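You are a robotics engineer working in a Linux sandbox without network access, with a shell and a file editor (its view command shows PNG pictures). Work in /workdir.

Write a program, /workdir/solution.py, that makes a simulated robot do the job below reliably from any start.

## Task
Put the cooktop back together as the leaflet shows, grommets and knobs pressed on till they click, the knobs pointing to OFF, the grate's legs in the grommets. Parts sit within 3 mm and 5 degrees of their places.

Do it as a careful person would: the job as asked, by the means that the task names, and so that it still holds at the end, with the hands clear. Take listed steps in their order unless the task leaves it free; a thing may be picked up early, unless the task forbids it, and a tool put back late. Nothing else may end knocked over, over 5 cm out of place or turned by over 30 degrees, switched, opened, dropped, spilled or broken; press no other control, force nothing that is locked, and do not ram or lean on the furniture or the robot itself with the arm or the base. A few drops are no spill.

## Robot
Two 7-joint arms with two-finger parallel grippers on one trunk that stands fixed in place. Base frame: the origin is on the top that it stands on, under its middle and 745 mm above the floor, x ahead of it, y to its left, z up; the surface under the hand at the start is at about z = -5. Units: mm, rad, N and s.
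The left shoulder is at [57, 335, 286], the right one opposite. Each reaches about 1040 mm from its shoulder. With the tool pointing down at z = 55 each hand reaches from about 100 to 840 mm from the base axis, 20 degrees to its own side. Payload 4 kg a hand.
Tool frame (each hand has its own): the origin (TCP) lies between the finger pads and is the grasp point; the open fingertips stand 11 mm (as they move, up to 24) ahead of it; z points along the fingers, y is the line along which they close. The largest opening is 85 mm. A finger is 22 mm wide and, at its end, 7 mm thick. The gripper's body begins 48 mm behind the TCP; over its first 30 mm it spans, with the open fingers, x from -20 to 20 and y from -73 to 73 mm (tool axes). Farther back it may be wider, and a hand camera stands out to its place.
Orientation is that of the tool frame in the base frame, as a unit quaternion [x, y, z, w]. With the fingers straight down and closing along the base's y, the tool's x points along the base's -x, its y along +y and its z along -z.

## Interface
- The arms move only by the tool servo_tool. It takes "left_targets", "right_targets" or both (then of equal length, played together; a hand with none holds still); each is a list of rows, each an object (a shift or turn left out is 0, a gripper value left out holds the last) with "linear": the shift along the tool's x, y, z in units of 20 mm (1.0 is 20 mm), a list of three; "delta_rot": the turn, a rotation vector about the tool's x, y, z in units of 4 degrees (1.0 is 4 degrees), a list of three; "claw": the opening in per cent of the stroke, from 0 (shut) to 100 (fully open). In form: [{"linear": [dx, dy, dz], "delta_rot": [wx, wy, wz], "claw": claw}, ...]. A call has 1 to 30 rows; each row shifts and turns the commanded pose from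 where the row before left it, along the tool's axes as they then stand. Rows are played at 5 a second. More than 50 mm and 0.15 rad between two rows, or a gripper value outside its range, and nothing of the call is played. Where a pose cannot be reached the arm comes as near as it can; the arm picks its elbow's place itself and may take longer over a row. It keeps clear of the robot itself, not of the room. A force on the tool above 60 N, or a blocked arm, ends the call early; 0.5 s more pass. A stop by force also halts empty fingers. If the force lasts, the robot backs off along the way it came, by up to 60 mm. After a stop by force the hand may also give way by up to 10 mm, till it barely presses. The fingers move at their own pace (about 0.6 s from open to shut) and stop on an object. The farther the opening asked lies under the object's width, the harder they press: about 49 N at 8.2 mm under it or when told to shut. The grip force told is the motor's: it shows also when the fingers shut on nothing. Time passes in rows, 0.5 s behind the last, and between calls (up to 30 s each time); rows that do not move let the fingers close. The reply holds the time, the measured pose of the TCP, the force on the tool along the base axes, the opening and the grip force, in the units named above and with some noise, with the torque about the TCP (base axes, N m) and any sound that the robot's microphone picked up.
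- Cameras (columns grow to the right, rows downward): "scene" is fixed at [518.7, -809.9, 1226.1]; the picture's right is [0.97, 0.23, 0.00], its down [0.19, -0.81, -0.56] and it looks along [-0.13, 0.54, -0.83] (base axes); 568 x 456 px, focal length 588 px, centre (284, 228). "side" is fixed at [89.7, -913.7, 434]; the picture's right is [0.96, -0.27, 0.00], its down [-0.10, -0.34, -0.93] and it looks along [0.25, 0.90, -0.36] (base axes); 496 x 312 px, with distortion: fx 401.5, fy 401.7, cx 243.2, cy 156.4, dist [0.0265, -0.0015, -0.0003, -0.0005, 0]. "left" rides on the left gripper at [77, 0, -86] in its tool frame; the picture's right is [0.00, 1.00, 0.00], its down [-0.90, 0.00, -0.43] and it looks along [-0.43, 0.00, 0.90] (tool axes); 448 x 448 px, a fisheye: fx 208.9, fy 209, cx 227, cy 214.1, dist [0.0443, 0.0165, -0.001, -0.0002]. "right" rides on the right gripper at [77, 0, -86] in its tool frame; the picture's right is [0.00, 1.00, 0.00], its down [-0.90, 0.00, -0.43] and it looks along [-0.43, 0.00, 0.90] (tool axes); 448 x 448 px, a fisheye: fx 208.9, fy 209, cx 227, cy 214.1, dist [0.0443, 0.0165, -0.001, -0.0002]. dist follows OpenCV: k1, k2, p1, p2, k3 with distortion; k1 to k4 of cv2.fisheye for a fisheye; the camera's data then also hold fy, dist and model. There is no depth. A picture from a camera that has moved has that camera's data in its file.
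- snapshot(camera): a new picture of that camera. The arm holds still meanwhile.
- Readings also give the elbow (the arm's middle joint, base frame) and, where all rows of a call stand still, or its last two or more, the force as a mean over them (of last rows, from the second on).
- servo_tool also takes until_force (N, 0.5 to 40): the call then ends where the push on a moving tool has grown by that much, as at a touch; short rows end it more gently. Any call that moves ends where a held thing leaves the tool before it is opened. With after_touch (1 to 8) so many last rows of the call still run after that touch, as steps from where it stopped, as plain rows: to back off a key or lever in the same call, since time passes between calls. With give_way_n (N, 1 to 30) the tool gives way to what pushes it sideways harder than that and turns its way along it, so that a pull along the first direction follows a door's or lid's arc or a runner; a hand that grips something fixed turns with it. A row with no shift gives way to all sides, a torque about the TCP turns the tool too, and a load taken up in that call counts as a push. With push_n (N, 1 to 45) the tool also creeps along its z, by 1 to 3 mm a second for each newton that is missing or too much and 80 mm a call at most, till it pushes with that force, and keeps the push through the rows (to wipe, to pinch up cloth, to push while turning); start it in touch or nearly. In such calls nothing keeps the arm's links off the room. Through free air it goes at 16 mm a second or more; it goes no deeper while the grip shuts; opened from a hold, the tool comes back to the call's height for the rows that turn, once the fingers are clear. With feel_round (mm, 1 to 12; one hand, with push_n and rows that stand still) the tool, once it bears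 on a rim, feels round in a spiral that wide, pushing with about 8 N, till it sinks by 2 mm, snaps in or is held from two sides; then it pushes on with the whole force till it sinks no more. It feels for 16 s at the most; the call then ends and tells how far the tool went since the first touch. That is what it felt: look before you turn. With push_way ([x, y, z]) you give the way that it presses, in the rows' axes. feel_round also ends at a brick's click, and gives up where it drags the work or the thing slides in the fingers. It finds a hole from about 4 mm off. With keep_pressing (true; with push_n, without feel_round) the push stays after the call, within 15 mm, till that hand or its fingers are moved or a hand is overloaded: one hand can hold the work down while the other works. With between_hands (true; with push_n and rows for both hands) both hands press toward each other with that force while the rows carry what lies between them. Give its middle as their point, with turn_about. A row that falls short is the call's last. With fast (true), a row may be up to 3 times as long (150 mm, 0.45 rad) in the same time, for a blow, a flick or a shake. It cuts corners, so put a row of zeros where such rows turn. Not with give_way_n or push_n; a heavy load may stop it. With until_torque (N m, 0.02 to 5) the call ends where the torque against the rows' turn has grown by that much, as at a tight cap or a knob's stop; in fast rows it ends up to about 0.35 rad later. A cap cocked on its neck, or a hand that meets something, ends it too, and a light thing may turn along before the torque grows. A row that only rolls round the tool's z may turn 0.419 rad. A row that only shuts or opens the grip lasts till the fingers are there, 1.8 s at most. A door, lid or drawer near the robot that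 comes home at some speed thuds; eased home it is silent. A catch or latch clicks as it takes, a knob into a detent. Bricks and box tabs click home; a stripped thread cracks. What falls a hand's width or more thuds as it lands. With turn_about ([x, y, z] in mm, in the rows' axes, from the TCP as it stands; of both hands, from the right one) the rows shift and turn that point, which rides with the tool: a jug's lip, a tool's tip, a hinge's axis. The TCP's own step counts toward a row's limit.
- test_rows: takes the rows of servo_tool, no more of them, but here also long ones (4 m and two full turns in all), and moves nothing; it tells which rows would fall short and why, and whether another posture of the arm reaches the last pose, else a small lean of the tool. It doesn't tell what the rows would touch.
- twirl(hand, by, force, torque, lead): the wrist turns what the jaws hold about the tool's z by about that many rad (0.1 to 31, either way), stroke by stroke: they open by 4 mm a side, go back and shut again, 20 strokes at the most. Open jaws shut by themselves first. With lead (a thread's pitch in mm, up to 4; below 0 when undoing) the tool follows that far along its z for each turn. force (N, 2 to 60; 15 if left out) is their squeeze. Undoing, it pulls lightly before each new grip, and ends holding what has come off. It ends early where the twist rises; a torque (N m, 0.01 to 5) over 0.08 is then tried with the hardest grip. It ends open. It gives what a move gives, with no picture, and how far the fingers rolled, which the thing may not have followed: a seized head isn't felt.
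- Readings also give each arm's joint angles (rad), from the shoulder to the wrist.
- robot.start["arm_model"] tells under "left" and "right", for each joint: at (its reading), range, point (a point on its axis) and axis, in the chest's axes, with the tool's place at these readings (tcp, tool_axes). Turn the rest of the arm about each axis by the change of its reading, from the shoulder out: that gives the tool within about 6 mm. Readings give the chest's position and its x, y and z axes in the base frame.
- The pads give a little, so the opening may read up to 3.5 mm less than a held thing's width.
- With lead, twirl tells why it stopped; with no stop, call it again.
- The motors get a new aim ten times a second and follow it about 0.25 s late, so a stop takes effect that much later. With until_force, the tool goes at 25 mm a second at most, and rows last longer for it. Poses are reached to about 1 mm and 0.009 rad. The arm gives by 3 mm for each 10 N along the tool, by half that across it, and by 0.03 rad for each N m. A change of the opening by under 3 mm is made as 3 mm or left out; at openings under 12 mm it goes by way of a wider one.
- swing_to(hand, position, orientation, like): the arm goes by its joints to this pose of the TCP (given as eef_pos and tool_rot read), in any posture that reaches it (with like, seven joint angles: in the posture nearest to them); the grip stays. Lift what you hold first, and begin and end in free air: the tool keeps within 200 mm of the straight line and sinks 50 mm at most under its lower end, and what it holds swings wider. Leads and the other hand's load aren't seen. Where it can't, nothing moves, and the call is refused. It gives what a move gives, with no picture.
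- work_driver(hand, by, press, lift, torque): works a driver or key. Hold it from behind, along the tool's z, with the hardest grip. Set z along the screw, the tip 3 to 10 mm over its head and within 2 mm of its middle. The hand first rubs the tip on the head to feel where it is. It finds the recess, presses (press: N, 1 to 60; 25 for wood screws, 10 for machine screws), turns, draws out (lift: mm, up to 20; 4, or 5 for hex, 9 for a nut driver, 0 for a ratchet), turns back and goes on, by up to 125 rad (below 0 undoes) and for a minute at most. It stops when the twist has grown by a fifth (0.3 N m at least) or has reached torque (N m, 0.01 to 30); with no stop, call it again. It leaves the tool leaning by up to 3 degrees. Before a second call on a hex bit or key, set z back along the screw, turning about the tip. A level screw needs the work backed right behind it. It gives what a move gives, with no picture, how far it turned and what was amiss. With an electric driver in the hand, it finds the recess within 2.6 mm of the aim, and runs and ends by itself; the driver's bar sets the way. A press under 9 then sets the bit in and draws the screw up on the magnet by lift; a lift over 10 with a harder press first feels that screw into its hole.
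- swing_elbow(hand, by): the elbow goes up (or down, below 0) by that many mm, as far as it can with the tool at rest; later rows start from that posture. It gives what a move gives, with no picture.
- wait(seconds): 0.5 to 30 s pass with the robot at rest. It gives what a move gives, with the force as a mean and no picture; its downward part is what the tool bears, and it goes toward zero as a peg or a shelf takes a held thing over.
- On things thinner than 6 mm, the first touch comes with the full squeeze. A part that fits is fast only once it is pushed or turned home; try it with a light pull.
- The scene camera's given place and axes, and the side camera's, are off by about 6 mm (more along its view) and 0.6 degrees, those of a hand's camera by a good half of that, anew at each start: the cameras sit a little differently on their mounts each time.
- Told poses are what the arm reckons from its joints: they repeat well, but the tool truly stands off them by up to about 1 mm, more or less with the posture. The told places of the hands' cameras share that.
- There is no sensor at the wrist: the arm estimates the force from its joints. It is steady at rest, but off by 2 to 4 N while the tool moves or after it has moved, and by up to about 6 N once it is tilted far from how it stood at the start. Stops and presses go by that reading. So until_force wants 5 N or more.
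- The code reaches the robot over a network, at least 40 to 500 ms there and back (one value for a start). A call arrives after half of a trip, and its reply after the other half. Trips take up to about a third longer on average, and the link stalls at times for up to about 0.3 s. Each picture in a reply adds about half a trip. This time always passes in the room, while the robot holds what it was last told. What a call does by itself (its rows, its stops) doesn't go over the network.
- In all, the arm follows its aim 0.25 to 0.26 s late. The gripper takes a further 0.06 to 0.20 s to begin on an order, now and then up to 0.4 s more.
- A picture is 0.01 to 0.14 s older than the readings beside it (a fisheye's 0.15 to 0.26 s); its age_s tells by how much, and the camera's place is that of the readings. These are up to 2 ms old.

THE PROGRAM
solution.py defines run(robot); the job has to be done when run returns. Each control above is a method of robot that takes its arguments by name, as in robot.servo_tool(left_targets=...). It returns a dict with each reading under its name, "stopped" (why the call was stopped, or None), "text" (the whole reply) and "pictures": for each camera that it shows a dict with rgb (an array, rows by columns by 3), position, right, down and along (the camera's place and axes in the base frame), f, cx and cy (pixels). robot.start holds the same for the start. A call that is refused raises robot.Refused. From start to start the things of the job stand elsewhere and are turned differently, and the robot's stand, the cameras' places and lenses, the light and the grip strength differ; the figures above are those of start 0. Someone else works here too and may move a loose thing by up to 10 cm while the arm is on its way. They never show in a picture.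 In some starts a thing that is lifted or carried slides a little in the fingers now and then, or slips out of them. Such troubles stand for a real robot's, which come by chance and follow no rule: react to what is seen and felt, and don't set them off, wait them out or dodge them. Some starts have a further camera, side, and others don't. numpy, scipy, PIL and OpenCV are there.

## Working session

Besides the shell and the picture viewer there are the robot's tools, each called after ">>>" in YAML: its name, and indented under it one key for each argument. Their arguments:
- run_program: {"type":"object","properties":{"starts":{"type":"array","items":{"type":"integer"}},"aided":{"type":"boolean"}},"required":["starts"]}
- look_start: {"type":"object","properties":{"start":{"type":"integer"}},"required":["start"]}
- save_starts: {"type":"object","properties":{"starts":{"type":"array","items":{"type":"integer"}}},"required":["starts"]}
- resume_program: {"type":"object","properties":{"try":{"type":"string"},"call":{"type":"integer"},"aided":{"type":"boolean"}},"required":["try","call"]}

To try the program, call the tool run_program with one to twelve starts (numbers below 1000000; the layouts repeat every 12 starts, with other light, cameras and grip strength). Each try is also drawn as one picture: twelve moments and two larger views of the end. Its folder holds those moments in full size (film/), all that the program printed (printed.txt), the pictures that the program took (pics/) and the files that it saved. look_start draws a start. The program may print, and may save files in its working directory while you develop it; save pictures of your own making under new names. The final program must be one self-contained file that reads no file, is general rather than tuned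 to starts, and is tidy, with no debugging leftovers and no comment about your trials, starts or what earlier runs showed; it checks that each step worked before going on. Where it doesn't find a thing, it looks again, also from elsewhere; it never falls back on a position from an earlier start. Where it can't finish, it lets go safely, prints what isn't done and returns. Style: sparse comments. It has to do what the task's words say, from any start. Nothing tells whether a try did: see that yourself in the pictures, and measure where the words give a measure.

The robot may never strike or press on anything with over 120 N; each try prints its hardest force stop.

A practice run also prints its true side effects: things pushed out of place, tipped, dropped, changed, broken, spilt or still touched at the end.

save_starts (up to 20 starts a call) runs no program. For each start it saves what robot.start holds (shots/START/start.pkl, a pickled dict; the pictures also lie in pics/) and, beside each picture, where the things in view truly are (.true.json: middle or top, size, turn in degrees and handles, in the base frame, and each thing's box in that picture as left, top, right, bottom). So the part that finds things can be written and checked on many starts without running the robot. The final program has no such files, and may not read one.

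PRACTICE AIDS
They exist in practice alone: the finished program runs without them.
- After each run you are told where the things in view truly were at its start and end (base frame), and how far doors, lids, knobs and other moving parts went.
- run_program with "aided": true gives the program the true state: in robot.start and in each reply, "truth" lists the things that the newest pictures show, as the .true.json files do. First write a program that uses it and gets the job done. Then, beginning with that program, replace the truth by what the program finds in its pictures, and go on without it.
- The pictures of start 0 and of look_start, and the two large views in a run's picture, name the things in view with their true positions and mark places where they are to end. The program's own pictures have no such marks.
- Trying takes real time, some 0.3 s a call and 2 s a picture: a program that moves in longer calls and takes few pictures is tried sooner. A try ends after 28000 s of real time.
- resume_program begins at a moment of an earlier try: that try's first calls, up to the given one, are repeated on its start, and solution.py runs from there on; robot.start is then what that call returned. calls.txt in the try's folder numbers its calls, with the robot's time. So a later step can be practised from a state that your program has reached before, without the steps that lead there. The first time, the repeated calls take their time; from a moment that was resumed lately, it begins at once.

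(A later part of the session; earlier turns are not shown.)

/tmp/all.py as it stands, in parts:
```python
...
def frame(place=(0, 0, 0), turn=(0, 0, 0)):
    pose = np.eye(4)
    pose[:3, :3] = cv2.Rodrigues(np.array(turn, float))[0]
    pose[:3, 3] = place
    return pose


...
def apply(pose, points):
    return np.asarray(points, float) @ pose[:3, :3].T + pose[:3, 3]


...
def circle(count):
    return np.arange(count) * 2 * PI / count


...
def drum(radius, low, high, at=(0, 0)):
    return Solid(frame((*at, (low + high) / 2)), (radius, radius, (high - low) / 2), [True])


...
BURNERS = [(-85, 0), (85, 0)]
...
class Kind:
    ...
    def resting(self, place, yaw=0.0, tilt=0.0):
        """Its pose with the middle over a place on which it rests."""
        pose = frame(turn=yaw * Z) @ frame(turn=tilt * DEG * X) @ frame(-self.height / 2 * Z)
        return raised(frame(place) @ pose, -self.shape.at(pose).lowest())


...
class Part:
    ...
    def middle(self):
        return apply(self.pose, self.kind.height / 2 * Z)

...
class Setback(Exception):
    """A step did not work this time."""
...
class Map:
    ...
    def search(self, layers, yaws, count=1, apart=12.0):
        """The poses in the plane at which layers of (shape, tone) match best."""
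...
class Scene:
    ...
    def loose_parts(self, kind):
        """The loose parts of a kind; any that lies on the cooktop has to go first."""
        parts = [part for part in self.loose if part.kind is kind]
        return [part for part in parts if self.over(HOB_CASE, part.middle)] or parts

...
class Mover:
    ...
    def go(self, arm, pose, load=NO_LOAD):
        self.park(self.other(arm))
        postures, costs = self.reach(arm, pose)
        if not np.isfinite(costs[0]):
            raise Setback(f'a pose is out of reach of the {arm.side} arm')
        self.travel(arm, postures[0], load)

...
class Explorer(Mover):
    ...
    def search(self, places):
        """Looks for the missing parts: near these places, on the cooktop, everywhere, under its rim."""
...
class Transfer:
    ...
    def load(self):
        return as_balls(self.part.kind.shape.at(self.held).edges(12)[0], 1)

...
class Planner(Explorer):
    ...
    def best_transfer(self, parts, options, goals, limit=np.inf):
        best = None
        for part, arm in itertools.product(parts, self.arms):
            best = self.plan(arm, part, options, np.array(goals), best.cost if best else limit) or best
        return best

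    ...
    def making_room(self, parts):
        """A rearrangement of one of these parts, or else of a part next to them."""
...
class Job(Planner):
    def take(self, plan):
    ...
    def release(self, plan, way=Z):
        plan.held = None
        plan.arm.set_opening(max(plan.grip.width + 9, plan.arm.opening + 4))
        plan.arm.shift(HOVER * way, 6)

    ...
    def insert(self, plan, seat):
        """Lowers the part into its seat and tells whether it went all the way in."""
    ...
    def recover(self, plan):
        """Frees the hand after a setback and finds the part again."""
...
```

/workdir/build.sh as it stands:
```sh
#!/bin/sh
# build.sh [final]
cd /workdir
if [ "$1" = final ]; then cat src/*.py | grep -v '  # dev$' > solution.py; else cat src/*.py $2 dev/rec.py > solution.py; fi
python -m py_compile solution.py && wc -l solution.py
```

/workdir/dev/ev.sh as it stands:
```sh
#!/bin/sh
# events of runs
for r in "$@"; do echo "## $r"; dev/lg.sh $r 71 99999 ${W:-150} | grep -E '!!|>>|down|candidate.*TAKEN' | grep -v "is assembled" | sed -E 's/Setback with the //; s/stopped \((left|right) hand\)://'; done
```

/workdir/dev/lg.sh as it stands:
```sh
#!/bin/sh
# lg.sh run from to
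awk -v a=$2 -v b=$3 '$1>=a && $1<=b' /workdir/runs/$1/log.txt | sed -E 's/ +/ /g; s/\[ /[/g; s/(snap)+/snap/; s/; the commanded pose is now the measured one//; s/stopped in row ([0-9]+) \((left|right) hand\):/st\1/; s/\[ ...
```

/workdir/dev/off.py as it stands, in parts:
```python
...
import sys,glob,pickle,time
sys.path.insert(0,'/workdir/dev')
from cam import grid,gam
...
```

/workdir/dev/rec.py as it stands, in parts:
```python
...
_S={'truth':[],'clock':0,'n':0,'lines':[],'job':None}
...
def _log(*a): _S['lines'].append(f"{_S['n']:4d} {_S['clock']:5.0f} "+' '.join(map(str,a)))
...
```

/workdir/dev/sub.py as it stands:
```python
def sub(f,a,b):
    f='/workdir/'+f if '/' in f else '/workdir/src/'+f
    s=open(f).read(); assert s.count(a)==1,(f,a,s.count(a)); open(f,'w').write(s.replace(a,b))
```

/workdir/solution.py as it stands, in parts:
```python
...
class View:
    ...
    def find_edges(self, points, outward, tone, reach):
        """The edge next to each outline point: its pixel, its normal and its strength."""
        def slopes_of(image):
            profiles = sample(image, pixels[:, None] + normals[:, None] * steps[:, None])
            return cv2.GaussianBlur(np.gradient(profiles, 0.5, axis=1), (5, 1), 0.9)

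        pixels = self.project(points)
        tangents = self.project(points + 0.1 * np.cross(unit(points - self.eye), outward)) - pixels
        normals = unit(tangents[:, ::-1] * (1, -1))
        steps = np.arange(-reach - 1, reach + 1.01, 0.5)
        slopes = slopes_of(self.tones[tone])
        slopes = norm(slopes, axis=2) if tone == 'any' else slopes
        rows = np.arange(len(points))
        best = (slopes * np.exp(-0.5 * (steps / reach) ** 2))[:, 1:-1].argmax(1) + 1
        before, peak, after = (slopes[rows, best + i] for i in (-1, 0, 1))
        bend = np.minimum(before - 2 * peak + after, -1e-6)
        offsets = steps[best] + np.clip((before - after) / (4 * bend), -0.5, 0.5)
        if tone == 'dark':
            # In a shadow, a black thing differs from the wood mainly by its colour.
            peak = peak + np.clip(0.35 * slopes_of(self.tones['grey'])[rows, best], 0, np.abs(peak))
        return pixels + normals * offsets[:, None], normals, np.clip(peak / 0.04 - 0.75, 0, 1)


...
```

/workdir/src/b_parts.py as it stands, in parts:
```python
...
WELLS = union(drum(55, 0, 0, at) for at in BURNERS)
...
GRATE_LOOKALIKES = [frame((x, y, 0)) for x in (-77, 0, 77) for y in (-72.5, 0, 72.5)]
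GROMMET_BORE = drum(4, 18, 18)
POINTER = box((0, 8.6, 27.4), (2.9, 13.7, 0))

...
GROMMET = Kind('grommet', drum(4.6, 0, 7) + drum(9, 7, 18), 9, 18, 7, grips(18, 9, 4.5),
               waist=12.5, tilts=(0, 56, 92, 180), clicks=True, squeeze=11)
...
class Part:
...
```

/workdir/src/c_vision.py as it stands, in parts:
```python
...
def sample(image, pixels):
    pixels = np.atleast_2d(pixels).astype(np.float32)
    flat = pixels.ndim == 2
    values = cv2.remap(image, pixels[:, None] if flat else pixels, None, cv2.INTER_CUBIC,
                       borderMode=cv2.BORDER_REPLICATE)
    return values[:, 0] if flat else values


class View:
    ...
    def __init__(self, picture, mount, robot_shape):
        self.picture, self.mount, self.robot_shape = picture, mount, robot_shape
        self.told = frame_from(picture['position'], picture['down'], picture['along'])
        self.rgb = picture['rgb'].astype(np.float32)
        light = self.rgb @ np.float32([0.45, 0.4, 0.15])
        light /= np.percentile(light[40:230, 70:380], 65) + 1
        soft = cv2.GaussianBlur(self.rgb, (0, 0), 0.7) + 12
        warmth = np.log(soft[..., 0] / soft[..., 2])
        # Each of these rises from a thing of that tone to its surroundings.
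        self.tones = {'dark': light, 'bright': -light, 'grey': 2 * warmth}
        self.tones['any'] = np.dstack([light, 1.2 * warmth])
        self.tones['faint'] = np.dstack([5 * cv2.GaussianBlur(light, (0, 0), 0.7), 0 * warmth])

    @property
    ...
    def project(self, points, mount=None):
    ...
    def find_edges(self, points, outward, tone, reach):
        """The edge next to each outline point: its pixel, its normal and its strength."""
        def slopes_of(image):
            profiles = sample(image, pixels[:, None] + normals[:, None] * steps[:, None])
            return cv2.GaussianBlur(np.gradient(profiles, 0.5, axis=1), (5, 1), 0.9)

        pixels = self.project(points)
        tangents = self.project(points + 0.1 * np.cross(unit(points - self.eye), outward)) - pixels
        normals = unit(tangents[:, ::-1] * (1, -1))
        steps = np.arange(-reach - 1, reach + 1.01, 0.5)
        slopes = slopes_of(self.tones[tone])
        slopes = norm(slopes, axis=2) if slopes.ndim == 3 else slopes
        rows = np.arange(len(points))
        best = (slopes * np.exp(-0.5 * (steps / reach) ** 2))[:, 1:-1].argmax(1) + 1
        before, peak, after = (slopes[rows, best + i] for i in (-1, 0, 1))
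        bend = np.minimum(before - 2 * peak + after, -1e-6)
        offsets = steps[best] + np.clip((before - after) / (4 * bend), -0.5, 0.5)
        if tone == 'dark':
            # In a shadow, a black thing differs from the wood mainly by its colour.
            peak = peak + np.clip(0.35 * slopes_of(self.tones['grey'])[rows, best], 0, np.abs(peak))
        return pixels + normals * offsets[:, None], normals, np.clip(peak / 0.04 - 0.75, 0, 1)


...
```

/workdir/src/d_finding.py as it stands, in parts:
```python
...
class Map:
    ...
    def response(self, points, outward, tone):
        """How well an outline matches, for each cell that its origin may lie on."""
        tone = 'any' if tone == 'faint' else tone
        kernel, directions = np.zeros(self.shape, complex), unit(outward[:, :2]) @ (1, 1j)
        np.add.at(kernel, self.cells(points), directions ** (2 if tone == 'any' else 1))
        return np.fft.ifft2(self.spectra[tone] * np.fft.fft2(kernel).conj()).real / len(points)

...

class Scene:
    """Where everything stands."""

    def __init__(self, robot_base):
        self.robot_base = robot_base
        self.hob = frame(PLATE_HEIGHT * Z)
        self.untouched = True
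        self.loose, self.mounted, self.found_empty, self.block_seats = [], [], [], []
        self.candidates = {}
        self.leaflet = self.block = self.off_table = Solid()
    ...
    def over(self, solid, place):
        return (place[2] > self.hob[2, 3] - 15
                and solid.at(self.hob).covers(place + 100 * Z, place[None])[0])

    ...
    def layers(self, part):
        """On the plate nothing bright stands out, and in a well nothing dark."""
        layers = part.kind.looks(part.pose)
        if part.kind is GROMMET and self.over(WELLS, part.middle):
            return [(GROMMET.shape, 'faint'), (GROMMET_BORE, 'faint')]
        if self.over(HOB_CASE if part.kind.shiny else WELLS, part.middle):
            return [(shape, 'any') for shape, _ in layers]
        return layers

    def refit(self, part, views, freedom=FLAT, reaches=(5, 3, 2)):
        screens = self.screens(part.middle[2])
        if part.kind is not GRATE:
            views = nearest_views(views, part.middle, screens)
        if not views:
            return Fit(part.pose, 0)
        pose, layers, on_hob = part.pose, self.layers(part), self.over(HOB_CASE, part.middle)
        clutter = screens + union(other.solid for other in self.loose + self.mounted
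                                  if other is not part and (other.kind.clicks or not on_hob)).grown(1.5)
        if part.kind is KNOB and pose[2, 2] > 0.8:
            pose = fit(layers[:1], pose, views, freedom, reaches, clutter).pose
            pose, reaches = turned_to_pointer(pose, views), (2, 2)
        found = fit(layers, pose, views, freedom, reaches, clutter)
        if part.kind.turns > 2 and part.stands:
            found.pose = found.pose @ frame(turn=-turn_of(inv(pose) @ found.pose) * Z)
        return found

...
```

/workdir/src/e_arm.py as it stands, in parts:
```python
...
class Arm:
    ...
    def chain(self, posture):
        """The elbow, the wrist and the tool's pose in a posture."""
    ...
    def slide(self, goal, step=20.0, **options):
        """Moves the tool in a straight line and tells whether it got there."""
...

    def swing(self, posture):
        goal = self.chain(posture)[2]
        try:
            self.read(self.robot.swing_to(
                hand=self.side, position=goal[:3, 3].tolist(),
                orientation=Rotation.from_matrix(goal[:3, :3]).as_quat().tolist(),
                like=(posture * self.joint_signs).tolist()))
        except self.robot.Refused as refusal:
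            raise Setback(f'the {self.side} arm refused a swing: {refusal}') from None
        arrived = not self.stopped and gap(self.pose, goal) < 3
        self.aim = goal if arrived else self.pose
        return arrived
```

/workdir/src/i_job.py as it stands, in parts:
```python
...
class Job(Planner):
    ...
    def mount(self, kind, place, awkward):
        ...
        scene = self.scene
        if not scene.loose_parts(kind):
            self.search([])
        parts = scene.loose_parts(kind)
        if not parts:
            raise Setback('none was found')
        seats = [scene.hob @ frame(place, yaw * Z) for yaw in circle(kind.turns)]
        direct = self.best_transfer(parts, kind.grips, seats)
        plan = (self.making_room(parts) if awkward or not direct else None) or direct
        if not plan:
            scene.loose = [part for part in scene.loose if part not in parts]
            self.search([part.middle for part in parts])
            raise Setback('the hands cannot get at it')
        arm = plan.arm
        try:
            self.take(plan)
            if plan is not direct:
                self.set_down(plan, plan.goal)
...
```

View /workdir/view/w79b.png

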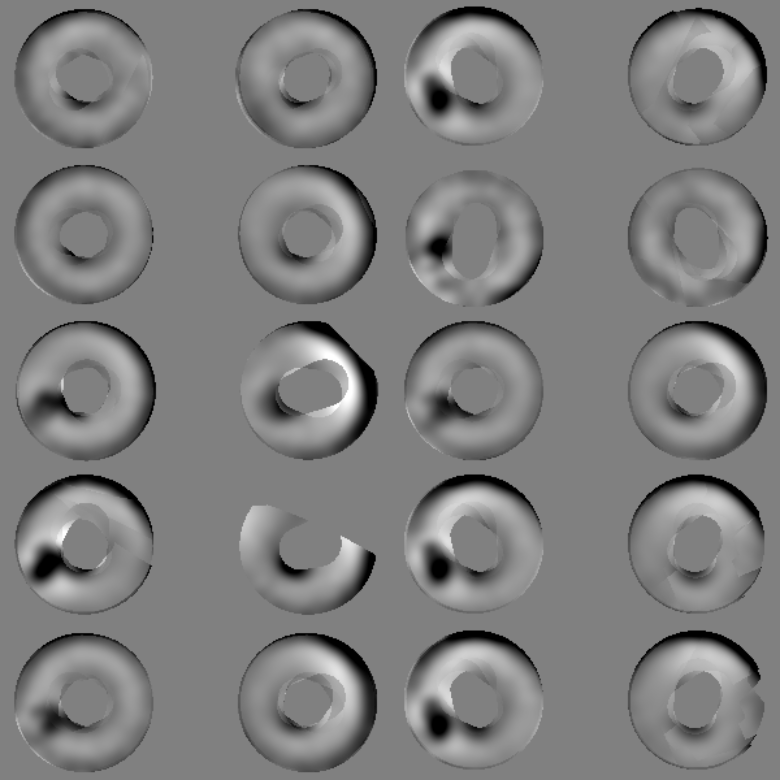

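```bash
cd /workdir; cat > /tmp/e.py <<'EOF'
import sys; sys.path.insert(0,'/workdir/dev')
from sub import sub
sub('c_vision.py','''        self.tones['faint'] = np.dstack([5 * cv2.GaussianBlur(light, (0, 0), 0.7), 0 * warmth])
''','')
sub('c_vision.py',"if slopes.ndim == 3 else slopes","if tone == 'any' else slopes")
sub('d_finding.py','''        tone = 'any' if tone == 'faint' else tone
''','')
sub('d_finding.py','''        if part.kind is GROMMET and self.over(WELLS, part.middle):
            return [(GROMMET.shape, 'faint'), (GROMMET_BORE, 'faint')]
''','')
sub('b_parts.py','''GROMMET_BORE = drum(4, 18, 18)
''','')
sub('d_finding.py','''class Scene:
''','''def darkness(place, views):
    """How much darker a small spot is than the floor round it."""
    around = np.c_[np.cos(circle(24)), np.sin(circle(24)), np.zeros(24)]
    near, far = ([sample(view.tones['dark'], view.project(place + radius * around)) + 0.02
                  for view in views] for radius in (5, 20))
    return np.clip(np.log(np.percentile(far, 35, axis=1) / np.mean(near, axis=1)).mean(), 0, 0.3)


class Scene:
''')
sub('d_finding.py','''        if part.kind.turns > 2 and part.stands:
''','''        if part.kind is GROMMET and self.over(WELLS, part.middle):
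            found.score += darkness(Part(GROMMET, found.pose).middle - 4 * Z, views)
        if part.kind.turns > 2 and part.stands:
''')
EOF
python /tmp/e.py; cd dev; time python t7.py
```

```text
66/321 *0.66 [439. -65.   0.] t90 b0.31 | *0.66 [439. -65.   0.] t90 b0.00 | 0.43 [356.  31.  38.] t23 b0.15
66/333 *0.70 [439. -65.   0.] t90 b0.33 | 0.59 [151.  55.  36.] t92 b0.14 | 0.48 [339.  35.  53.] t51 b0.42
66/387 
66/500 *0.67 [439. -65.   1.] t87 b0.30 | 0.53 [ 327. -188.    0.] t92 b0.34 | 0.49 [341.  36.  54.] t82 b0.30 | 0.45 [357.  38.  43.] t98 b0.12
66/607 0.63 [351.  52.  54.] t139 b0.10 | 0.56 [365.  -1.  40.] t97 b0.30 | 0.53 [328.  23.  62.] t142 b0.14
66/652 0.58 [538. 286.  -1.] t88 b0.44 | 0.44 [335.  37.  53.] t41 b0.80
66/802 *0.29 [443. -67.   0.] t56 b0.26
66/886 0.42 [ 22. 289.   0.] t56 b0.68
79/195 0.52 [398. 288.  39.] t68 b0.25 | 0.43 [405.  80.  37.] t93 b0.40
79/207 *0.61 [394. 281.  41.] t159 b0.11 | 0.54 [381. 252.  56.] t46 b0.34
79/219 0.46 [365.  35.  36.] t71 b0.41 | 0.44 [378. 250.  57.] t179 b0.93
79/263 *0.76 [392. 280.  38.] t164 b0.08 | 0.58 [362.  84.  57.] t77 b0.49 | 0.57 [362.  84.  56.] t68 b0.47 | 0.49 [380. 249.  57.] t161 b0.86
79/288 0.58 [378. 274.  40.] t34 b0.18 | 0.54 [391.  64.  42.] t117 b0.16 | 0.52 [372. 250.  56.] t130 b0.84 | 0.52 [377. 249.  52.] t50 b0.87
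79/366 0.54 [323.  52.  37.] t65 b0.39 | 0.45 [377. 250.  56.] t177 b0.92 | 0.44 [359.  83.  55.] t41 b0.86
79/412 *0.65 [393. 278.  40.] t57 b0.09 | 0.59 [364.  83.  58.] t151 b0.35 | 0.49 [ 515. -124.    2.] t56 b0.30 | 0.47 [380. 249.  56.] t163 b0.86
79/556 *0.74 [394. 279.  41.] t156 b0.10 | 0.51 [364.  83.  57.] t159 b0.41 | 0.49 [419. -81.   2.] t85 b0.35 | 0.47 [379. 252.  52.] t61 b0.83
79/1132 
real	3m38.250s
user	6m54.396s
sys	0m2.254s
```

```bash
cd /workdir; cat > /tmp/e.py <<'EOF'
import sys; sys.path.insert(0,'/workdir/dev')
from sub import sub
sub('d_finding.py','''        if part.kind is GROMMET and self.over(WELLS, part.middle):
            found.score += darkness(Part(GROMMET, found.pose).middle - 4 * Z, views)
''','''        fitted = Part(part.kind, found.pose)
        if self.barely_shows(fitted):
            found.score += darkness(fitted.middle - 4 * Z, views)
''')
sub('d_finding.py','''    def refit(self''','''    def barely_shows(self, part):
        """A grommet on the black floor of a well is little more than a dark spot."""
        return (part.kind is GROMMET and part.middle[2] < self.hob[2, 3] + 4
                and self.over(WELLS, part.middle))

    def refit(self''')
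sub('d_finding.py','np.percentile(far, 35,','np.percentile(far, 25,')
sub('i_job.py','''        plan = (self.making_room(parts) if awkward or not direct else None) or direct
''','''        awkward = awkward or not direct or scene.barely_shows(direct.part)
        plan = (self.making_room(parts) if awkward else None) or direct
''')
sub('e_arm.py','''        except self.robot.Refused as refusal:
            raise Setback(f'the {self.side} arm refused a swing: {refusal}') from None
''','''        except self.robot.Refused:
            return all(self.slide(self.chain(between)[2], 5, until_force=20)
                       for between in np.linspace(self.posture, posture, 6)[1:])
''')
sub('e_arm.py','''    def swing(self, posture):
''','''    def swing(self, posture):
        """Goes to a posture by the joints, or else slowly by rows, and tells whether it got there."""
''')
EOF
python /tmp/e.py; cd dev; time python t7.py 333 607 195 207 263 288 366 412 556; python case_test.py 117; cd ..; dev/ev.sh 025_start76 | grep -v "^ 72"
```

```text
66/333 *0.70 [439. -65.   0.] t90 b0.33 | 0.56 [151.  55.  36.] t92 b0.14
66/607 0.53 [328.  23.  62.] t142 b0.14 | 0.46 [373.   8.  36.] t84 b0.28
79/195 0.47 [398. 288.  39.] t68 b0.19
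79/207 *0.61 [394. 281.  41.] t159 b0.11
79/263 *0.76 [392. 280.  38.] t164 b0.08
79/288 0.45 [379. 204.  36.] t85 b0.26
79/366 0.44 [323.  52.  37.] t65 b0.31
79/412 *0.65 [393. 278.  40.] t57 b0.09 | 0.49 [ 515. -124.    2.] t56 b0.30
79/556 *0.74 [394. 279.  41.] t156 b0.10 | 0.49 [419. -81.   2.] t85 b0.35
[(0.68, [-43.0, 110.0, -32.0])]
15/117 grommet t0 -> t163 e3.9 s0.68 f0.33 19s
## 025_start76
 237 479 candidate grommet [468.3 296.1 1.7] tilt 0 0.88 TAKEN
 255 515 >> swing_to None INJECTED
 270 536 candidate grommet [371.5 143.6 46.6] tilt 94 0.86 TAKEN
 270 536 !! grommet: the left arm stopped on its way: INJECTED.
 290 571 >> swing_to None INJECTED
 415 904 !! grommet: the left arm stopped on its way: INJECTED.
 553 1266 down w 17.2 g 27.1 F[0.9 0.5 4.7] stopped in row 17 (right hand) true[-1.2 -0.3 0. ] tilt 15/56
 690 1606 !! grommet: it did not go into its seat.
 830 1945 !! grommet: the fingers did not close on it.
 886 2068 candidate grommet [309.7 62.4 39.9] tilt 82 0.64 TAKEN
 921 2157 !! grommet: it did not click.
 938 2187 down w 17.9 g 28.0 F[0.9 0.8 1.9] true[-2.2 -1. -4.9] tilt 83/0
 952 2209 candidate grommet [341. -337. 1.5] tilt 93 0.85 TAKEN
1132 2514 >> swing_to None INJECTED
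1147 2534 candidate large cap [180.6 118.9 -0.8] tilt 180 0.87 TAKEN
1147 2534 !! large cap: the right arm stopped on its way: INJECTED.
1165 2583 down w 56.9 g 45.7 F[-3.2 1.9 2.4] true[-0. -0.8 0.3] tilt 70/70
1180 2604 candidate large cap [264.3 -237.5 -0.3] tilt 0 0.92 TAKEN
1309 2816 >> swing_to None INJECTED
1329 2849 candidate knob [131.2 219.7 5.2] tilt 128 0.87 TAKEN
1329 2849 !! knob: the right arm stopped on its way: INJECTED.
1347 2890 down w 34.7 g 45.4 F[-1.5 0.2 0.5] true[-0. -0.3 0.1] tilt 0/0 yaw -0.1
1361 2909 candidate knob [540.7 540.2 6.3] tilt 0 0.96 TAKEN
1395 2977 !! knob: the right arm refused a swing: it found no way there; nothing moved.
1413 3021 down w 33.9 g 45.6 F[2.1 -1.5 3.7] true[-1. 1.3 0.6] tilt 110/110 yaw 8.5
1427 3042 candidate knob [412.9 -212.7 6.2] tilt 128 0.86 TAKEN
1444 3085 down w 33.9 g 45.5 F[-4.5 1.5 0.4] stopped in row 19 (right hand) true[-0.3 -0.3 0.8] tilt 30/30 yaw -0.2
1459 3112 candidate knob [259.9 -298.6 6.3] tilt 0 0.85 TAKEN
real	2m11.447s
user	3m54.334s
sys	0m2.100s
```

```bash
cd /workdir; dev/lg.sh 025_start76 270 990 150 | grep -v "Looking from else" | head -100
```

```text
 270 536 candidate grommet [371.5 143.6 46.6] tilt 94 0.86 TAKEN
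 270 536 !! Setback with the grommet: the left arm stopped on its way: INJECTED.
 270 536 ===== grommet [371.5 143.6 46.6] left yaw -73 lean 64 -> yaw 110 lean -30 open 34 cost 4.1 
 274 546 confirm fit 0.94/1.00 [-0.4 -0.8 0. ] [-0. -0. -0.1] true[-0.1 1.3 0.4] tilt 94/94
 277 551 confirm fit 0.92/1.00 [0.1 0.4 0. ] [-0. -0. -0.3] true[-0.2 0.9 0.4] tilt 94/94
 285 562 gripped w 13.3 g 11.6 F[-5. -1.8 0.6] snap true[0.6 -0.3 0.8] tilt 94/94
 289 566 held w 13.3 g 12.1 F[-3.3 -1.7 1.5] snap true[0.3 -0.4 1. ] tilt 94/94
 290 571 >> swing_to None INJECTED
 290 571 recover w 10.9 g 0.0 F[-1.5 0.5 1.9] snap INJECTED place=[305.9 23. 100.7]
 415 904 !! Setback with the grommet: the left arm stopped on its way: INJECTED.
 471 1034 candidate grommet [311.7 64.1 39.2] tilt 56 0.59 
 511 1157 ===== grommet [311.7 64.1 39.2] right yaw -12 lean 55 -> yaw -10 lean 0 open 34 cost 3.2 
 518 1186 confirm fit 0.67/1.00 [0.1 -0.2 -0. ] [-0. -0. -0.8] true[2.2 -1. -2.2] tilt 56/56
 521 1191 confirm fit 0.62/1.00 [0.3 0.2 -0. ] [-0. -0. -0.6] true[2. -1.1 -2.2] tilt 56/56
 525 1198 gripped w 14.0 g 13.0 F[2.8 -1.4 2.4] true[-3.8 -1. -0.5] tilt 56/56
 529 1203 held w 14.0 g 13.7 F[1.9 0.1 3.4] true[-3.1 -0.8 0.3] tilt 57/57
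 533 1210 held w 14.0 g 12.8 F[0.4 1.1 0.9] true[-3.8 -0.2 -0.6] tilt 113/0
 533 1210 hob 0.83/0.47 [0.25, 0.93, 0.14] -0.26
 539 1218 touch w 17.6 g 27.7 F[0.7 1.1 2.6] st8 h 7.2 true[-3.8 -0.1 0. ] tilt 113/0
 540 1235 felt w 17.2 g 27.2 F[-0.7 1.5 8.4] h 6.8 true[-1.9 -0.8 -0.4] tilt 80/0
 543 1239 held w 17.2 g 27.3 F[0.5 0.7 0.4] true[-2.1 -0.4 0. ] tilt 79/0
 543 1239 hob 0.89/0.36 [0.21, 0.69, 0.08] -0.21
 546 1244 touch w 17.2 g 26.9 F[0. 0.8 2.3] st8 h 5.7 true[-2.1 -0.7 0.5] tilt 80/0
 547 1252 felt w 17.2 g 27.0 F[0.5 0.5 1.3] st6 h 5.4 true[-1. -0.3 0.1] tilt 69/0
 548 1254 recover w 17.2 g 26.6 F[-0.7 0.3 1.1] place=[265.2 -8.4 95.1]
 553 1266 down w 17.2 g 27.1 F[0.9 0.5 4.7] stopped in row 17 (right hand) true[-1.2 -0.3 0. ] tilt 15/56
 639 1474 candidate grommet [304.3 -96.2 1.5] tilt 56 0.54 
 690 1606 hob 0.97/1.00 [0.29, -0.51, 0.04] 0.18
 690 1606 !! Setback with the grommet: it did not go into its seat.
 690 1606 ===== grommet [304.3 -96.2 1.5] right yaw -58 lean 5 -> yaw 5 lean 60 open 34 cost 7.3 
 697 1621 confirm fit 0.71/0.45 [-5.3 -2.1 -0. ] [0. 0. 9.5] true[113. 61.3 38.5] tilt 0/56
 700 1626 confirm fit 0.64/0.40 [-1.7 0.7 -0. ] [0. 0. 6.5] true[114.7 60.6 38.5] tilt 0/56
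 704 1634 gripped w 10.5 g 0.5 F[0.2 1.5 6.1] true[-38.2 110.2 -65.6] tilt 0/56
 704 1634 recover w 10.5 g 0.5 F[0.2 1.5 6.1] place=[299.9 -90.6 28.4]
 830 1945 !! Setback with the grommet: the fingers did not close on it.
 886 2068 candidate grommet [309.7 62.4 39.9] tilt 82 0.64 TAKEN
 886 2068 candidate grommet [574.5 -144.9 0.4] tilt 74 0.50 
 886 2068 ===== grommet [309.7 62.4 39.9] right yaw -10 lean 52 -> yaw -130 lean -30 open 34 cost 3.6 
 890 2098 confirm fit 0.59/1.00 [1.5 -0.1 -0. ] [-0. -0. -4.2] true[2.7 -1.3 -1.9] tilt 0/82
 893 2103 confirm fit 0.48/1.00 [-0.9 0.6 -0. ] [-0. -0. 2.4] true[3.7 -1.9 -1.9] tilt 0/82
 901 2114 gripped w 13.7 g 11.8 F[1.3 -0.3 3.9] true[-4. -0.2 -1.4] tilt 1/83
 905 2119 held w 13.7 g 11.3 F[0.9 -0.4 3. ] true[-4.7 -0.8 -1. ] tilt 1/83
 908 2130 held w 13.7 g 11.0 F[-1.3 1.9 1.5] true[-5.4 0.7 -1.5] tilt 83/0
 908 2130 hob 0.87/0.32 [0.37, 1.2, -0.1] -0.40
 910 2135 touch w 16.8 g 25.2 F[-0.3 0.9 3.6] stopped in row 12 (right hand) h 2.8 true[-5.6 0.9 -1. ] tilt 82/0
 915 2141 mounted fit 0.82/1.00 [-0.9 -0.3 0. ] [-0. 0. -0.3] true[-2. -1.6 5.3] tilt 87/0
 919 2153 pressed w 0.0 g 36.2 F[-3.2 -2.9 26. ] h 5.5 true[-1. -0.6 6.3] tilt 89/0
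 920 2155 pressed w 0.0 g 36.2 F[-5. -6.6 46.3] h 5.5 true[-1. 0.4 6.3] tilt 89/0
 921 2157 !! Setback with the grommet: it did not click.
 921 2157 ===== grommet [270. -11.4 39.7] right yaw -130 lean 0 -> yaw 165 lean -0 open 34 cost 1.7 
 925 2162 confirm fit 0.77/1.00 [-0.1 1.2 0. ]  true[-1.9 -1.8 5.3] tilt 83/0
 928 2168 confirm fit 0.69/1.00 [0.4 -0.7 0. ]  true[-2.3 -1.1 5.3] tilt 83/0
 931 2173 gripped w 17.9 g 28.2 F[-0.2 -0.3 2.3] true[-1.9 -0. -4.9] tilt 83/0
 935 2178 held w 17.9 g 28.4 F[-0.1 0.9 0.7] true[-1.9 0.3 -5.4] tilt 83/0
 938 2187 down w 17.9 g 28.0 F[0.9 0.8 1.9] true[-2.2 -1. -4.9] tilt 83/0
 952 2209 candidate grommet [341. -337. 1.5] tilt 93 0.85 TAKEN
 952 2209 ===== grommet [341. -337. 1.5] right yaw -15 lean 47 -> yaw -100 lean -45 open 34 cost 4.5 
 957 2221 confirm fit 0.81/1.00 [-0.3 -0.2 0. ] [-0. -0. 0.8] true[-0.7 0.2 0.5] tilt 94/93
 960 2226 confirm fit 0.89/1.00 [0.1 0.5 0. ] [-0. -0. 0.2] true[-0.8 -0.3 0.5] tilt 94/93
 968 2237 gripped w 13.7 g 10.9 F[0.9 0.1 3.4] true[-0. 0.3 1.1] tilt 93/93
 972 2242 held w 13.7 g 11.4 F[-0.2 1. 2.3] true[0.4 0.4 1.1] tilt 93/93
 977 2254 held w 13.7 g 11.3 F[-1.5 2.4 2.1] true[-1.3 0.2 0.9] tilt 2/0
 977 2254 hob 0.86/0.34 [0.03, 1.96, -0.13] -0.41
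 984 2263 touch w 16.8 g 25.0 F[-1.9 1.9 2.7] st9 h 6.8 true[-0.8 0.8 1.4] tilt 2/0
 985 2271 felt w 16.8 g 24.2 F[-2.9 1.3 1.1] st6 h 2.1 true[-1.9 -0.1 1.5] tilt 4/1
 990 2277 mounted fit 0.79/1.00 [-0.3 -0. -0. ] [-0. -0. 0.1] true[-1. 0.4 1.3] tilt 0/0
```

```bash
cd /workdir; cat > dev/well.py <<'EOF'

_P=lambda kind: 0.0 if kind is GROMMET or _S.get('faults',[]).count(kind)>=1 else 0.3
_FAULTS=['swing','late']
_explore=Job.explore
def _well(self):
    _explore(self);sc=self.scene;rng=_rng
    a=rng.uniform(0,7);q=np.r_[BURNERS[rng.integers(2)]+35*np.array([np.cos(a),np.sin(a)]),rng.uniform(5,30)];t=rng.choice([0,30,50])
    plan=self.best_transfer(sc.loose_parts(GROMMET)[:2],GROMMET.grips,[GROMMET.resting(apply(sc.hob,q),y,t)@frame(turn=s*Z) for y in circle(4) for s in circle(24)])
    try:
        self.take(plan);self.go(plan.arm,plan.goal@inv(plan.held),plan.load());self.release(plan);_log('WELL',q,t)
        self.search([plan.arm.pose[:3,3],plan.part.middle])
    except Setback as e: _log('WELL failed',e);self.recover(plan)
Job.explore=_well
EOF
./build.sh dev dev/well.py; rm -f runs/025_start79/rec.pkl runs/024_start66/rec.pkl; df -h . | tail -1
```

```text
1818 solution.py
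/dev/vda        252G   11G   71G  14% /
```

>>> run_program:
  starts: [80,81,82,83,84,85,86,87]
  aided: true

```text
start 80: the program ran to its end; ended at 3927 s after 1904 calls; force stops 0; side effects: none; picture: runs/026_start80/film.png
truly, at the start (base frame, mm): cooktop middle [337.0, -38.0, 24.0], turned -79.0 degrees; drip ring middle [220.0, -395.0, 5.0], turned 28.0 degrees; large burner crown middle [358.0, -383.0, 8.0], turned 6.0 degrees; large burner cap middle [157.0, -158.0, 2.0], turned 133.0 degrees; drip ring middle [516.0, -442.0, 5.0], turned 10.0 degrees; small burner crown middle [422.0, -296.0, 8.0], turned 14.0 degrees; small burner cap middle [507.0, -278.0, 2.0], turned -36.0 degrees; pan grate middle [397.0, 437.0, 18.0], turned -174.0 degrees; gas knob middle [126.0, -66.0, 9.0], turned 170.0 degrees; gas knob middle [185.0, 206.0, 9.0], turned -116.0 degrees; grate grommet middle [262.0, 233.0, 4.0], turned -85.0 degrees; grate grommet middle [148.0, 289.0, 4.0], turned -97.0 degrees; grate grommet middle [457.0, 255.0, 10.0], turned -100.0 degrees; grate grommet middle [427.0, 194.0, 4.0], turned 96.0 degrees; leaflet middle [588.0, 7.0, 128.0], turned -84.0 degrees; grommet block middle [435.0, 259.0, 2.0], turned -100.0 degrees
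truly, at the end (base frame, mm): cooktop middle [337.0, -38.0, 24.0], turned -79.0 degrees; drip ring middle [346.0, 51.0, 56.0], turned 160.0 degrees; large burner crown middle [358.0, -383.0, 8.0], turned 6.0 degrees; large burner cap middle [157.0, -158.0, 2.0], turned 133.0 degrees; drip ring middle [346.0, 51.0, 41.0], turned 84.0 degrees; small burner crown middle [422.0, -296.0, 8.0], turned 14.0 degrees; small burner cap middle [507.0, -278.0, 2.0], turned -36.0 degrees; pan grate middle [397.0, 437.0, 18.0], turned -174.0 degrees; gas knob middle [126.0, -66.0, 9.0], turned 170.0 degrees; gas knob middle [185.0, 206.0, 9.0], turned -116.0 degrees; grate grommet middle [463.0, -171.0, 42.0], turned 47.0 degrees; grate grommet middle [261.0, 105.0, 42.0], turned -163.0 degrees; grate grommet middle [403.0, 133.0, 42.0], turned 65.0 degrees
[('grommet', [463.0, -171.0, 42.0], 0), ('drip ring', [346.0, 51.0, 41.0], 0)]
15 setbacks; Stopped: the drip ring could not be mounted. Not mounted: drip ring, d cpu 720 real 3322

start 81: the program ran to its end; ended at 1448 s after 760 calls; force stops 0; side effects: none; picture: runs/026_start81/film.png
truly, at the start (base frame, mm): cooktop middle [255.0, 124.0, 21.0], turned -179.0 degrees; drip ring middle [223.0, -313.0, 2.0], turned 159.0 degrees; large burner crown middle [132.0, -175.0, 5.0], turned -12.0 degrees; large burner cap middle [392.0, -87.0, -1.0], turned 38.0 degrees; drip ring middle [509.0, -225.0, 2.0], turned -40.0 degrees; small burner crown middle [276.0, -80.0, 5.0], turned -180.0 degrees; small burner cap middle [330.0, -176.0, -1.0], turned -112.0 degrees; pan grate middle [237.0, 560.0, 14.0], turned 170.0 degrees; gas knob middle [349.0, 281.0, 5.0], turned 162.0 degrees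; gas knob middle [228.0, 294.0, 5.0], turned -39.0 degrees; grate grommet middle [438.0, 327.0, 1.0], turned 172.0 degrees; grate grommet middle [471.0, 210.0, 1.0], turned -95.0 degrees; grate grommet middle [486.0, 288.0, 1.0], turned -86.0 degrees; grate grommet middle [407.0, 289.0, 1.0], turned 73.0 degrees; leaflet middle [621.0, 125.0, 124.0], turned -91.0 degrees; grommet block middle [450.0, 364.0, -2.0], turned -91.0 degrees
truly, at the end (base frame, mm): cooktop middle [255.0, 124.0, 21.0], turned -179.0 degrees; drip ring middle [170.0, 97.0, 38.0], turned 115.0 degrees; large burner crown middle [340.0, 100.0, 49.0], turned 34.0 degrees; large burner cap middle [341.0, 100.0, 63.0], turned 46.0 degrees; drip ring middle [340.0, 102.0, 38.0], turned 23.0 degrees; small burner crown middle [170.0, 98.0, 49.0], turned 172.0 degrees; small burner cap middle [170.0, 98.0, 63.0], turned -112.0 degrees; pan grate middle [255.0, 99.0, 61.0], turned -179.0 degrees; gas knob middle [339.0, 213.0, 51.0], turned -179.0 degrees; gas knob middle [169.0, 211.0, 51.0], turned -179.0 degrees; grate grommet middle [411.0, 29.0, 39.0], turned 126.0 degrees; grate grommet middle [101.0, 25.0, 39.0], turned -123.0 degrees; grate grommet middle [409.0, 174.0, 39.0], turned -52.0 degrees; grate grommet middle [99.0, 170.0, 39.0], turned 12.0 degrees
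ALL SEATED
4 setbacks; The cooktop is assembled. cpu 313 real 1573

start 82: the program ran to its end; ended at 2020 s after 1074 calls; force stops 0; side effects: none; picture: runs/026_start82/film.png
truly, at the start (base frame, mm): cooktop middle [325.0, 117.0, 23.0], turned -87.0 degrees; drip ring middle [218.0, -311.0, 4.0], turned -140.0 degrees; large burner crown middle [110.0, -56.0, 7.0], turned 10.0 degrees; large burner cap middle [401.0, -105.0, 1.0], turned -85.0 degrees; drip ring middle [493.0, -331.0, 4.0], turned 53.0 degrees; small burner crown middle [562.0, -152.0, 7.0], turned 52.0 degrees; small burner cap middle [367.0, -224.0, 1.0], turned -152.0 degrees; pan grate middle [317.0, 591.0, 16.0], turned 82.0 degrees; gas knob middle [602.0, 394.0, 7.0], turned -58.0 degrees; gas knob middle [144.0, 115.0, 7.0], turned 18.0 degrees; grate grommet middle [269.0, 386.0, 3.0], turned 53.0 degrees; grate grommet middle [476.0, 199.0, 3.0], turned 143.0 degrees; grate grommet middle [274.0, 335.0, 3.0], turned -68.0 degrees; grate grommet middle [527.0, 418.0, 3.0], turned 142.0 degrees; grommet block middle [420.0, 360.0, 0.0], turned -87.0 degrees; leaflet middle [610.0, 123.0, 126.0], turned -86.0 degrees
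truly, at the end (base frame, mm): cooktop middle [325.0, 117.0, 23.0], turned -88.0 degrees; drip ring middle [353.0, 34.0, 40.0], turned -152.0 degrees; large burner crown middle [347.0, 203.0, 51.0], turned 27.0 degrees; large burner cap middle [347.0, 203.0, 65.0], turned -98.0 degrees; drip ring middle [346.0, 204.0, 40.0], turned 92.0 degrees; small burner crown middle [354.0, 33.0, 51.0], turned 18.0 degrees; small burner cap middle [354.0, 33.0, 65.0], turned -135.0 degrees; pan grate middle [350.0, 118.0, 63.0], turned -88.0 degrees; gas knob middle [241.0, 29.0, 53.0], turned -88.0 degrees; gas knob middle [234.0, 198.0, 53.0], turned -88.0 degrees; grate grommet middle [271.0, 270.0, 41.0], turned 73.0 degrees; grate grommet middle [416.0, 276.0, 41.0], turned -170.0 degrees; grate grommet middle [429.0, -33.0, 41.0], turned -68.0 degrees; grate grommet middle [284.0, -40.0, 41.0], turned 175.0 degrees
ALL SEATED
7 setbacks; The cooktop is assembled. cpu 463 real 2126

start 83: the program ran to its end; ended at 1936 s after 1026 calls; force stops 0; side effects: none; picture: runs/026_start83/film.png
truly, at the start (base frame, mm): cooktop middle [352.0, 74.0, 23.0], turned -87.0 degrees; drip ring middle [225.0, -341.0, 4.0], turned -88.0 degrees; large burner crown middle [113.0, -209.0, 7.0], turned 8.0 degrees; large burner cap middle [175.0, -74.0, 1.0], turned -160.0 degrees; drip ring middle [393.0, -268.0, 4.0], turned -130.0 degrees; small burner crown middle [536.0, -213.0, 7.0], turned -171.0 degrees; small burner cap middle [600.0, -241.0, 1.0], turned 89.0 degrees; pan grate middle [445.0, 524.0, 17.0], turned -70.0 degrees; gas knob middle [125.0, 101.0, 8.0], turned -10.0 degrees; gas knob middle [130.0, 40.0, 8.0], turned -51.0 degrees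; grate grommet middle [60.0, 200.0, 3.0], turned -118.0 degrees; grate grommet middle [241.0, 290.0, 3.0], turned -180.0 degrees; grate grommet middle [222.0, 363.0, 3.0], turned -22.0 degrees; grate grommet middle [614.0, 351.0, 3.0], turned 119.0 degrees; grommet block middle [430.0, 302.0, 1.0], turned -86.0 degrees; leaflet middle [596.0, 59.0, 127.0], turned -86.0 degrees
truly, at the end (base frame, mm): cooktop middle [352.0, 74.0, 23.0], turned -87.0 degrees; drip ring middle [382.0, -10.0, 40.0], turned 4.0 degrees; large burner crown middle [372.0, 161.0, 51.0], turned 163.0 degrees; large burner cap middle [372.0, 161.0, 65.0], turned -172.0 degrees; drip ring middle [373.0, 160.0, 40.0], turned -81.0 degrees; small burner crown middle [381.0, -9.0, 51.0], turned -107.0 degrees; small burner cap middle [382.0, -9.0, 65.0], turned 123.0 degrees; pan grate middle [377.0, 75.0, 64.0], turned -87.0 degrees; gas knob middle [259.0, 154.0, 54.0], turned -87.0 degrees; gas knob middle [269.0, -16.0, 54.0], turned -87.0 degrees; grate grommet middle [313.0, -84.0, 42.0], turned -138.0 degrees; grate grommet middle [440.0, 234.0, 42.0], turned -143.0 degrees; grate grommet middle [295.0, 226.0, 42.0], turned 40.0 degrees; grate grommet middle [458.0, -75.0, 42.0], turned -100.0 degrees
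ALL SEATED
10 setbacks; The cooktop is assembled. cpu 421 real 2024

start 84: the program ran to its end; ended at 1678 s after 835 calls; force stops 0; side effects: none; picture: runs/026_start84/film.png
truly, at the start (base frame, mm): cooktop middle [307.0, 27.0, 27.0], turned -86.0 degrees; drip ring middle [237.0, -352.0, 8.0], turned 156.0 degrees; large burner crown middle [67.0, -76.0, 11.0], turned -172.0 degrees; large burner cap middle [381.0, -230.0, 5.0], turned -146.0 degrees; drip ring middle [406.0, -376.0, 8.0], turned -52.0 degrees; small burner crown middle [122.0, -221.0, 11.0], turned -73.0 degrees; small burner cap middle [624.0, -294.0, 5.0], turned 116.0 degrees; pan grate middle [379.0, 490.0, 20.0], turned -78.0 degrees; gas knob middle [223.0, 297.0, 11.0], turned 19.0 degrees; gas knob middle [133.0, 247.0, 11.0], turned 17.0 degrees; grate grommet middle [139.0, 135.0, 7.0], turned 159.0 degrees; grate grommet middle [136.0, 347.0, 7.0], turned 87.0 degrees; grate grommet middle [443.0, 232.0, 7.0], turned -64.0 degrees; grate grommet middle [541.0, 250.0, 7.0], turned 63.0 degrees; grommet block middle [397.0, 271.0, 4.0], turned -86.0 degrees; leaflet middle [609.0, -22.0, 130.0], turned -87.0 degrees
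truly, at the end (base frame, mm): cooktop middle [307.0, 27.0, 27.0], turned -86.0 degrees; drip ring middle [338.0, -56.0, 44.0], turned 154.0 degrees; large burner crown middle [327.0, 114.0, 55.0], turned -108.0 degrees; large burner cap middle [327.0, 114.0, 69.0], turned -113.0 degrees; drip ring middle [327.0, 115.0, 44.0], turned 27.0 degrees; small burner crown middle [337.0, -56.0, 55.0], turned -127.0 degrees; small burner cap middle [338.0, -56.0, 69.0], turned 119.0 degrees; pan grate middle [332.0, 29.0, 67.0], turned -86.0 degrees; gas knob middle [225.0, -63.0, 57.0], turned -87.0 degrees; gas knob middle [214.0, 107.0, 57.0], turned -86.0 degrees; grate grommet middle [395.0, 188.0, 45.0], turned 131.0 degrees; grate grommet middle [269.0, -130.0, 45.0], turned 102.0 degrees; grate grommet middle [414.0, -121.0, 45.0], turned -3.0 degrees; grate grommet middle [250.0, 179.0, 45.0], turned 38.0 degrees
ALL SEATED
8 setbacks; The cooktop is assembled. cpu 198 real 1661

start 85: the program ran to its end; ended at 1332 s after 722 calls; force stops 0; side effects: none; picture: runs/026_start85/film.png
truly, at the start (base frame, mm): cooktop middle [344.0, 13.0, 26.0], turned -86.0 degrees; drip ring middle [260.0, -372.0, 7.0], turned 165.0 degrees; large burner crown middle [170.0, -81.0, 10.0], turned -66.0 degrees; large burner cap middle [302.0, -224.0, 4.0], turned 3.0 degrees; drip ring middle [429.0, -269.0, 7.0], turned -113.0 degrees; small burner crown middle [528.0, -451.0, 10.0], turned -167.0 degrees; small burner cap middle [575.0, -300.0, 4.0], turned -123.0 degrees; pan grate middle [391.0, 499.0, 20.0], turned -89.0 degrees; gas knob middle [133.0, 83.0, 11.0], turned 151.0 degrees; gas knob middle [486.0, 124.0, 11.0], turned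 93.0 degrees; grate grommet middle [153.0, 321.0, 6.0], turned 6.0 degrees; grate grommet middle [190.0, 98.0, 6.0], turned -41.0 degrees; grate grommet middle [457.0, 228.0, 6.0], turned 25.0 degrees; grate grommet middle [553.0, 331.0, 6.0], turned 113.0 degrees; grommet block middle [434.0, 257.0, 4.0], turned -86.0 degrees; leaflet middle [622.0, 31.0, 130.0], turned -86.0 degrees
truly, at the end (base frame, mm): cooktop middle [344.0, 12.0, 26.0], turned -86.0 degrees; drip ring middle [375.0, -71.0, 43.0], turned -147.0 degrees; large burner crown middle [364.0, 99.0, 54.0], turned -77.0 degrees; large burner cap middle [364.0, 99.0, 68.0], turned 71.0 degrees; drip ring middle [364.0, 97.0, 43.0], turned -36.0 degrees; small burner crown middle [375.0, -71.0, 54.0], turned -118.0 degrees; small burner cap middle [374.0, -71.0, 68.0], turned -86.0 degrees; pan grate middle [369.0, 14.0, 67.0], turned -86.0 degrees; gas knob middle [262.0, -79.0, 57.0], turned -87.0 degrees; gas knob middle [251.0, 91.0, 57.0], turned -86.0 degrees; grate grommet middle [431.0, 173.0, 44.0], turned -66.0 degrees; grate grommet middle [307.0, -146.0, 44.0], turned 40.0 degrees; grate grommet middle [287.0, 164.0, 44.0], turned 57.0 degrees; grate grommet middle [452.0, -136.0, 44.0], turned 74.0 degrees
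ALL SEATED
2 setbacks; The cooktop is assembled. cpu 241 real 1545

start 86: the program ran to its end; ended at 1474 s after 737 calls; force stops 0; side effects: none; picture: runs/026_start86/film.png
truly, at the start (base frame, mm): cooktop middle [284.0, 86.0, 28.0], turned -178.0 degrees; drip ring middle [300.0, -299.0, 9.0], turned 106.0 degrees; large burner crown middle [136.0, -162.0, 12.0], turned -76.0 degrees; large burner cap middle [221.0, -117.0, 6.0], turned -101.0 degrees; drip ring middle [472.0, -330.0, 9.0], turned 143.0 degrees; small burner crown middle [455.0, -102.0, 12.0], turned -113.0 degrees; small burner cap middle [496.0, -186.0, 6.0], turned -44.0 degrees; pan grate middle [245.0, 528.0, 22.0], turned -17.0 degrees; gas knob middle [214.0, 339.0, 13.0], turned 106.0 degrees; gas knob middle [264.0, 250.0, 13.0], turned -14.0 degrees; grate grommet middle [141.0, 249.0, 8.0], turned -81.0 degrees; grate grommet middle [389.0, 295.0, 8.0], turned 8.0 degrees; grate grommet middle [505.0, 456.0, 8.0], turned 88.0 degrees; grate grommet middle [507.0, 411.0, 8.0], turned 69.0 degrees; grommet block middle [420.0, 355.0, 6.0], turned -89.0 degrees; leaflet middle [610.0, 117.0, 132.0], turned -89.0 degrees
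truly, at the end (base frame, mm): cooktop middle [284.0, 86.0, 28.0], turned -178.0 degrees; drip ring middle [201.0, 59.0, 45.0], turned -163.0 degrees; large burner crown middle [370.0, 64.0, 56.0], turned -74.0 degrees; large burner cap middle [370.0, 64.0, 70.0], turned -160.0 degrees; drip ring middle [371.0, 65.0, 45.0], turned -119.0 degrees; small burner crown middle [200.0, 59.0, 56.0], turned -81.0 degrees; small burner cap middle [200.0, 59.0, 70.0], turned -42.0 degrees; pan grate middle [285.0, 61.0, 69.0], turned -178.0 degrees; gas knob middle [366.0, 177.0, 59.0], turned -179.0 degrees; gas knob middle [197.0, 172.0, 59.0], turned -178.0 degrees; grate grommet middle [438.0, 139.0, 47.0], turned -107.0 degrees; grate grommet middle [128.0, 129.0, 47.0], turned 127.0 degrees; grate grommet middle [133.0, -16.0, 47.0], turned -20.0 degrees; grate grommet middle [442.0, -6.0, 47.0], turned 12.0 degrees
ALL SEATED
5 setbacks; The cooktop is assembled. cpu 134 real 1451

start 87: the program ran to its end; ended at 1273 s after 541 calls; force stops 0; side effects: none; picture: runs/026_start87/film.png
truly, at the start (base frame, mm): cooktop middle [346.0, 219.0, 26.0], turned -96.0 degrees; drip ring middle [163.0, -184.0, 7.0], turned 121.0 degrees; large burner crown middle [152.0, 76.0, 10.0], turned -16.0 degrees; large burner cap middle [456.0, -79.0, 4.0], turned -36.0 degrees; drip ring middle [501.0, -226.0, 7.0], turned 138.0 degrees; small burner crown middle [618.0, -38.0, 10.0], turned 31.0 degrees; small burner cap middle [354.0, -39.0, 4.0], turned -10.0 degrees; pan grate middle [253.0, 633.0, 20.0], turned 167.0 degrees; gas knob middle [172.0, 197.0, 11.0], turned -5.0 degrees; gas knob middle [486.0, 544.0, 11.0], turned -168.0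 degrees; grate grommet middle [163.0, 441.0, 6.0], turned 34.0 degrees; grate grommet middle [145.0, 398.0, 6.0], turned 24.0 degrees; grate grommet middle [603.0, 552.0, 6.0], turned 87.0 degrees; grate grommet middle [545.0, 533.0, 6.0], turned -175.0 degrees; grommet block middle [429.0, 465.0, 4.0], turned -89.0 degrees; leaflet middle [614.0, 223.0, 130.0], turned -91.0 degrees
truly, at the end (base frame, mm): cooktop middle [345.0, 219.0, 26.0], turned -97.0 degrees; drip ring middle [163.0, -184.0, 7.0], turned 121.0 degrees; large burner crown middle [152.0, 76.0, 10.0], turned -16.0 degrees; large burner cap middle [456.0, -79.0, 4.0], turned -36.0 degrees; drip ring middle [501.0, -226.0, 7.0], turned 138.0 degrees; small burner crown middle [618.0, -38.0, 10.0], turned 31.0 degrees; small burner cap middle [354.0, -39.0, 4.0], turned -10.0 degrees; pan grate middle [253.0, 633.0, 20.0], turned 167.0 degrees; gas knob middle [172.0, 197.0, 11.0], turned -5.0 degrees; gas knob middle [486.0, 544.0, 11.0], turned -168.0 degrees; grate grommet middle [425.0, 54.0, 44.0], turned 16.0 degrees; grate grommet middle [316.0, 378.0, 44.0], turned -78.0 degrees; grate grommet middle [460.0, 362.0, 44.0], turned 109.0 degrees; grate grommet middle [404.0, 286.0, 42.0], turned -163.0 degrees
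[('grommet', [425.0, 54.0, 44.0], 0), ('drip ring', [163.0, -184.0, 7.0], 0)]
15 setbacks; Stopped: the grommet could not be mounted. Not mounted: grommet, drip  cpu 304 real 1427
```

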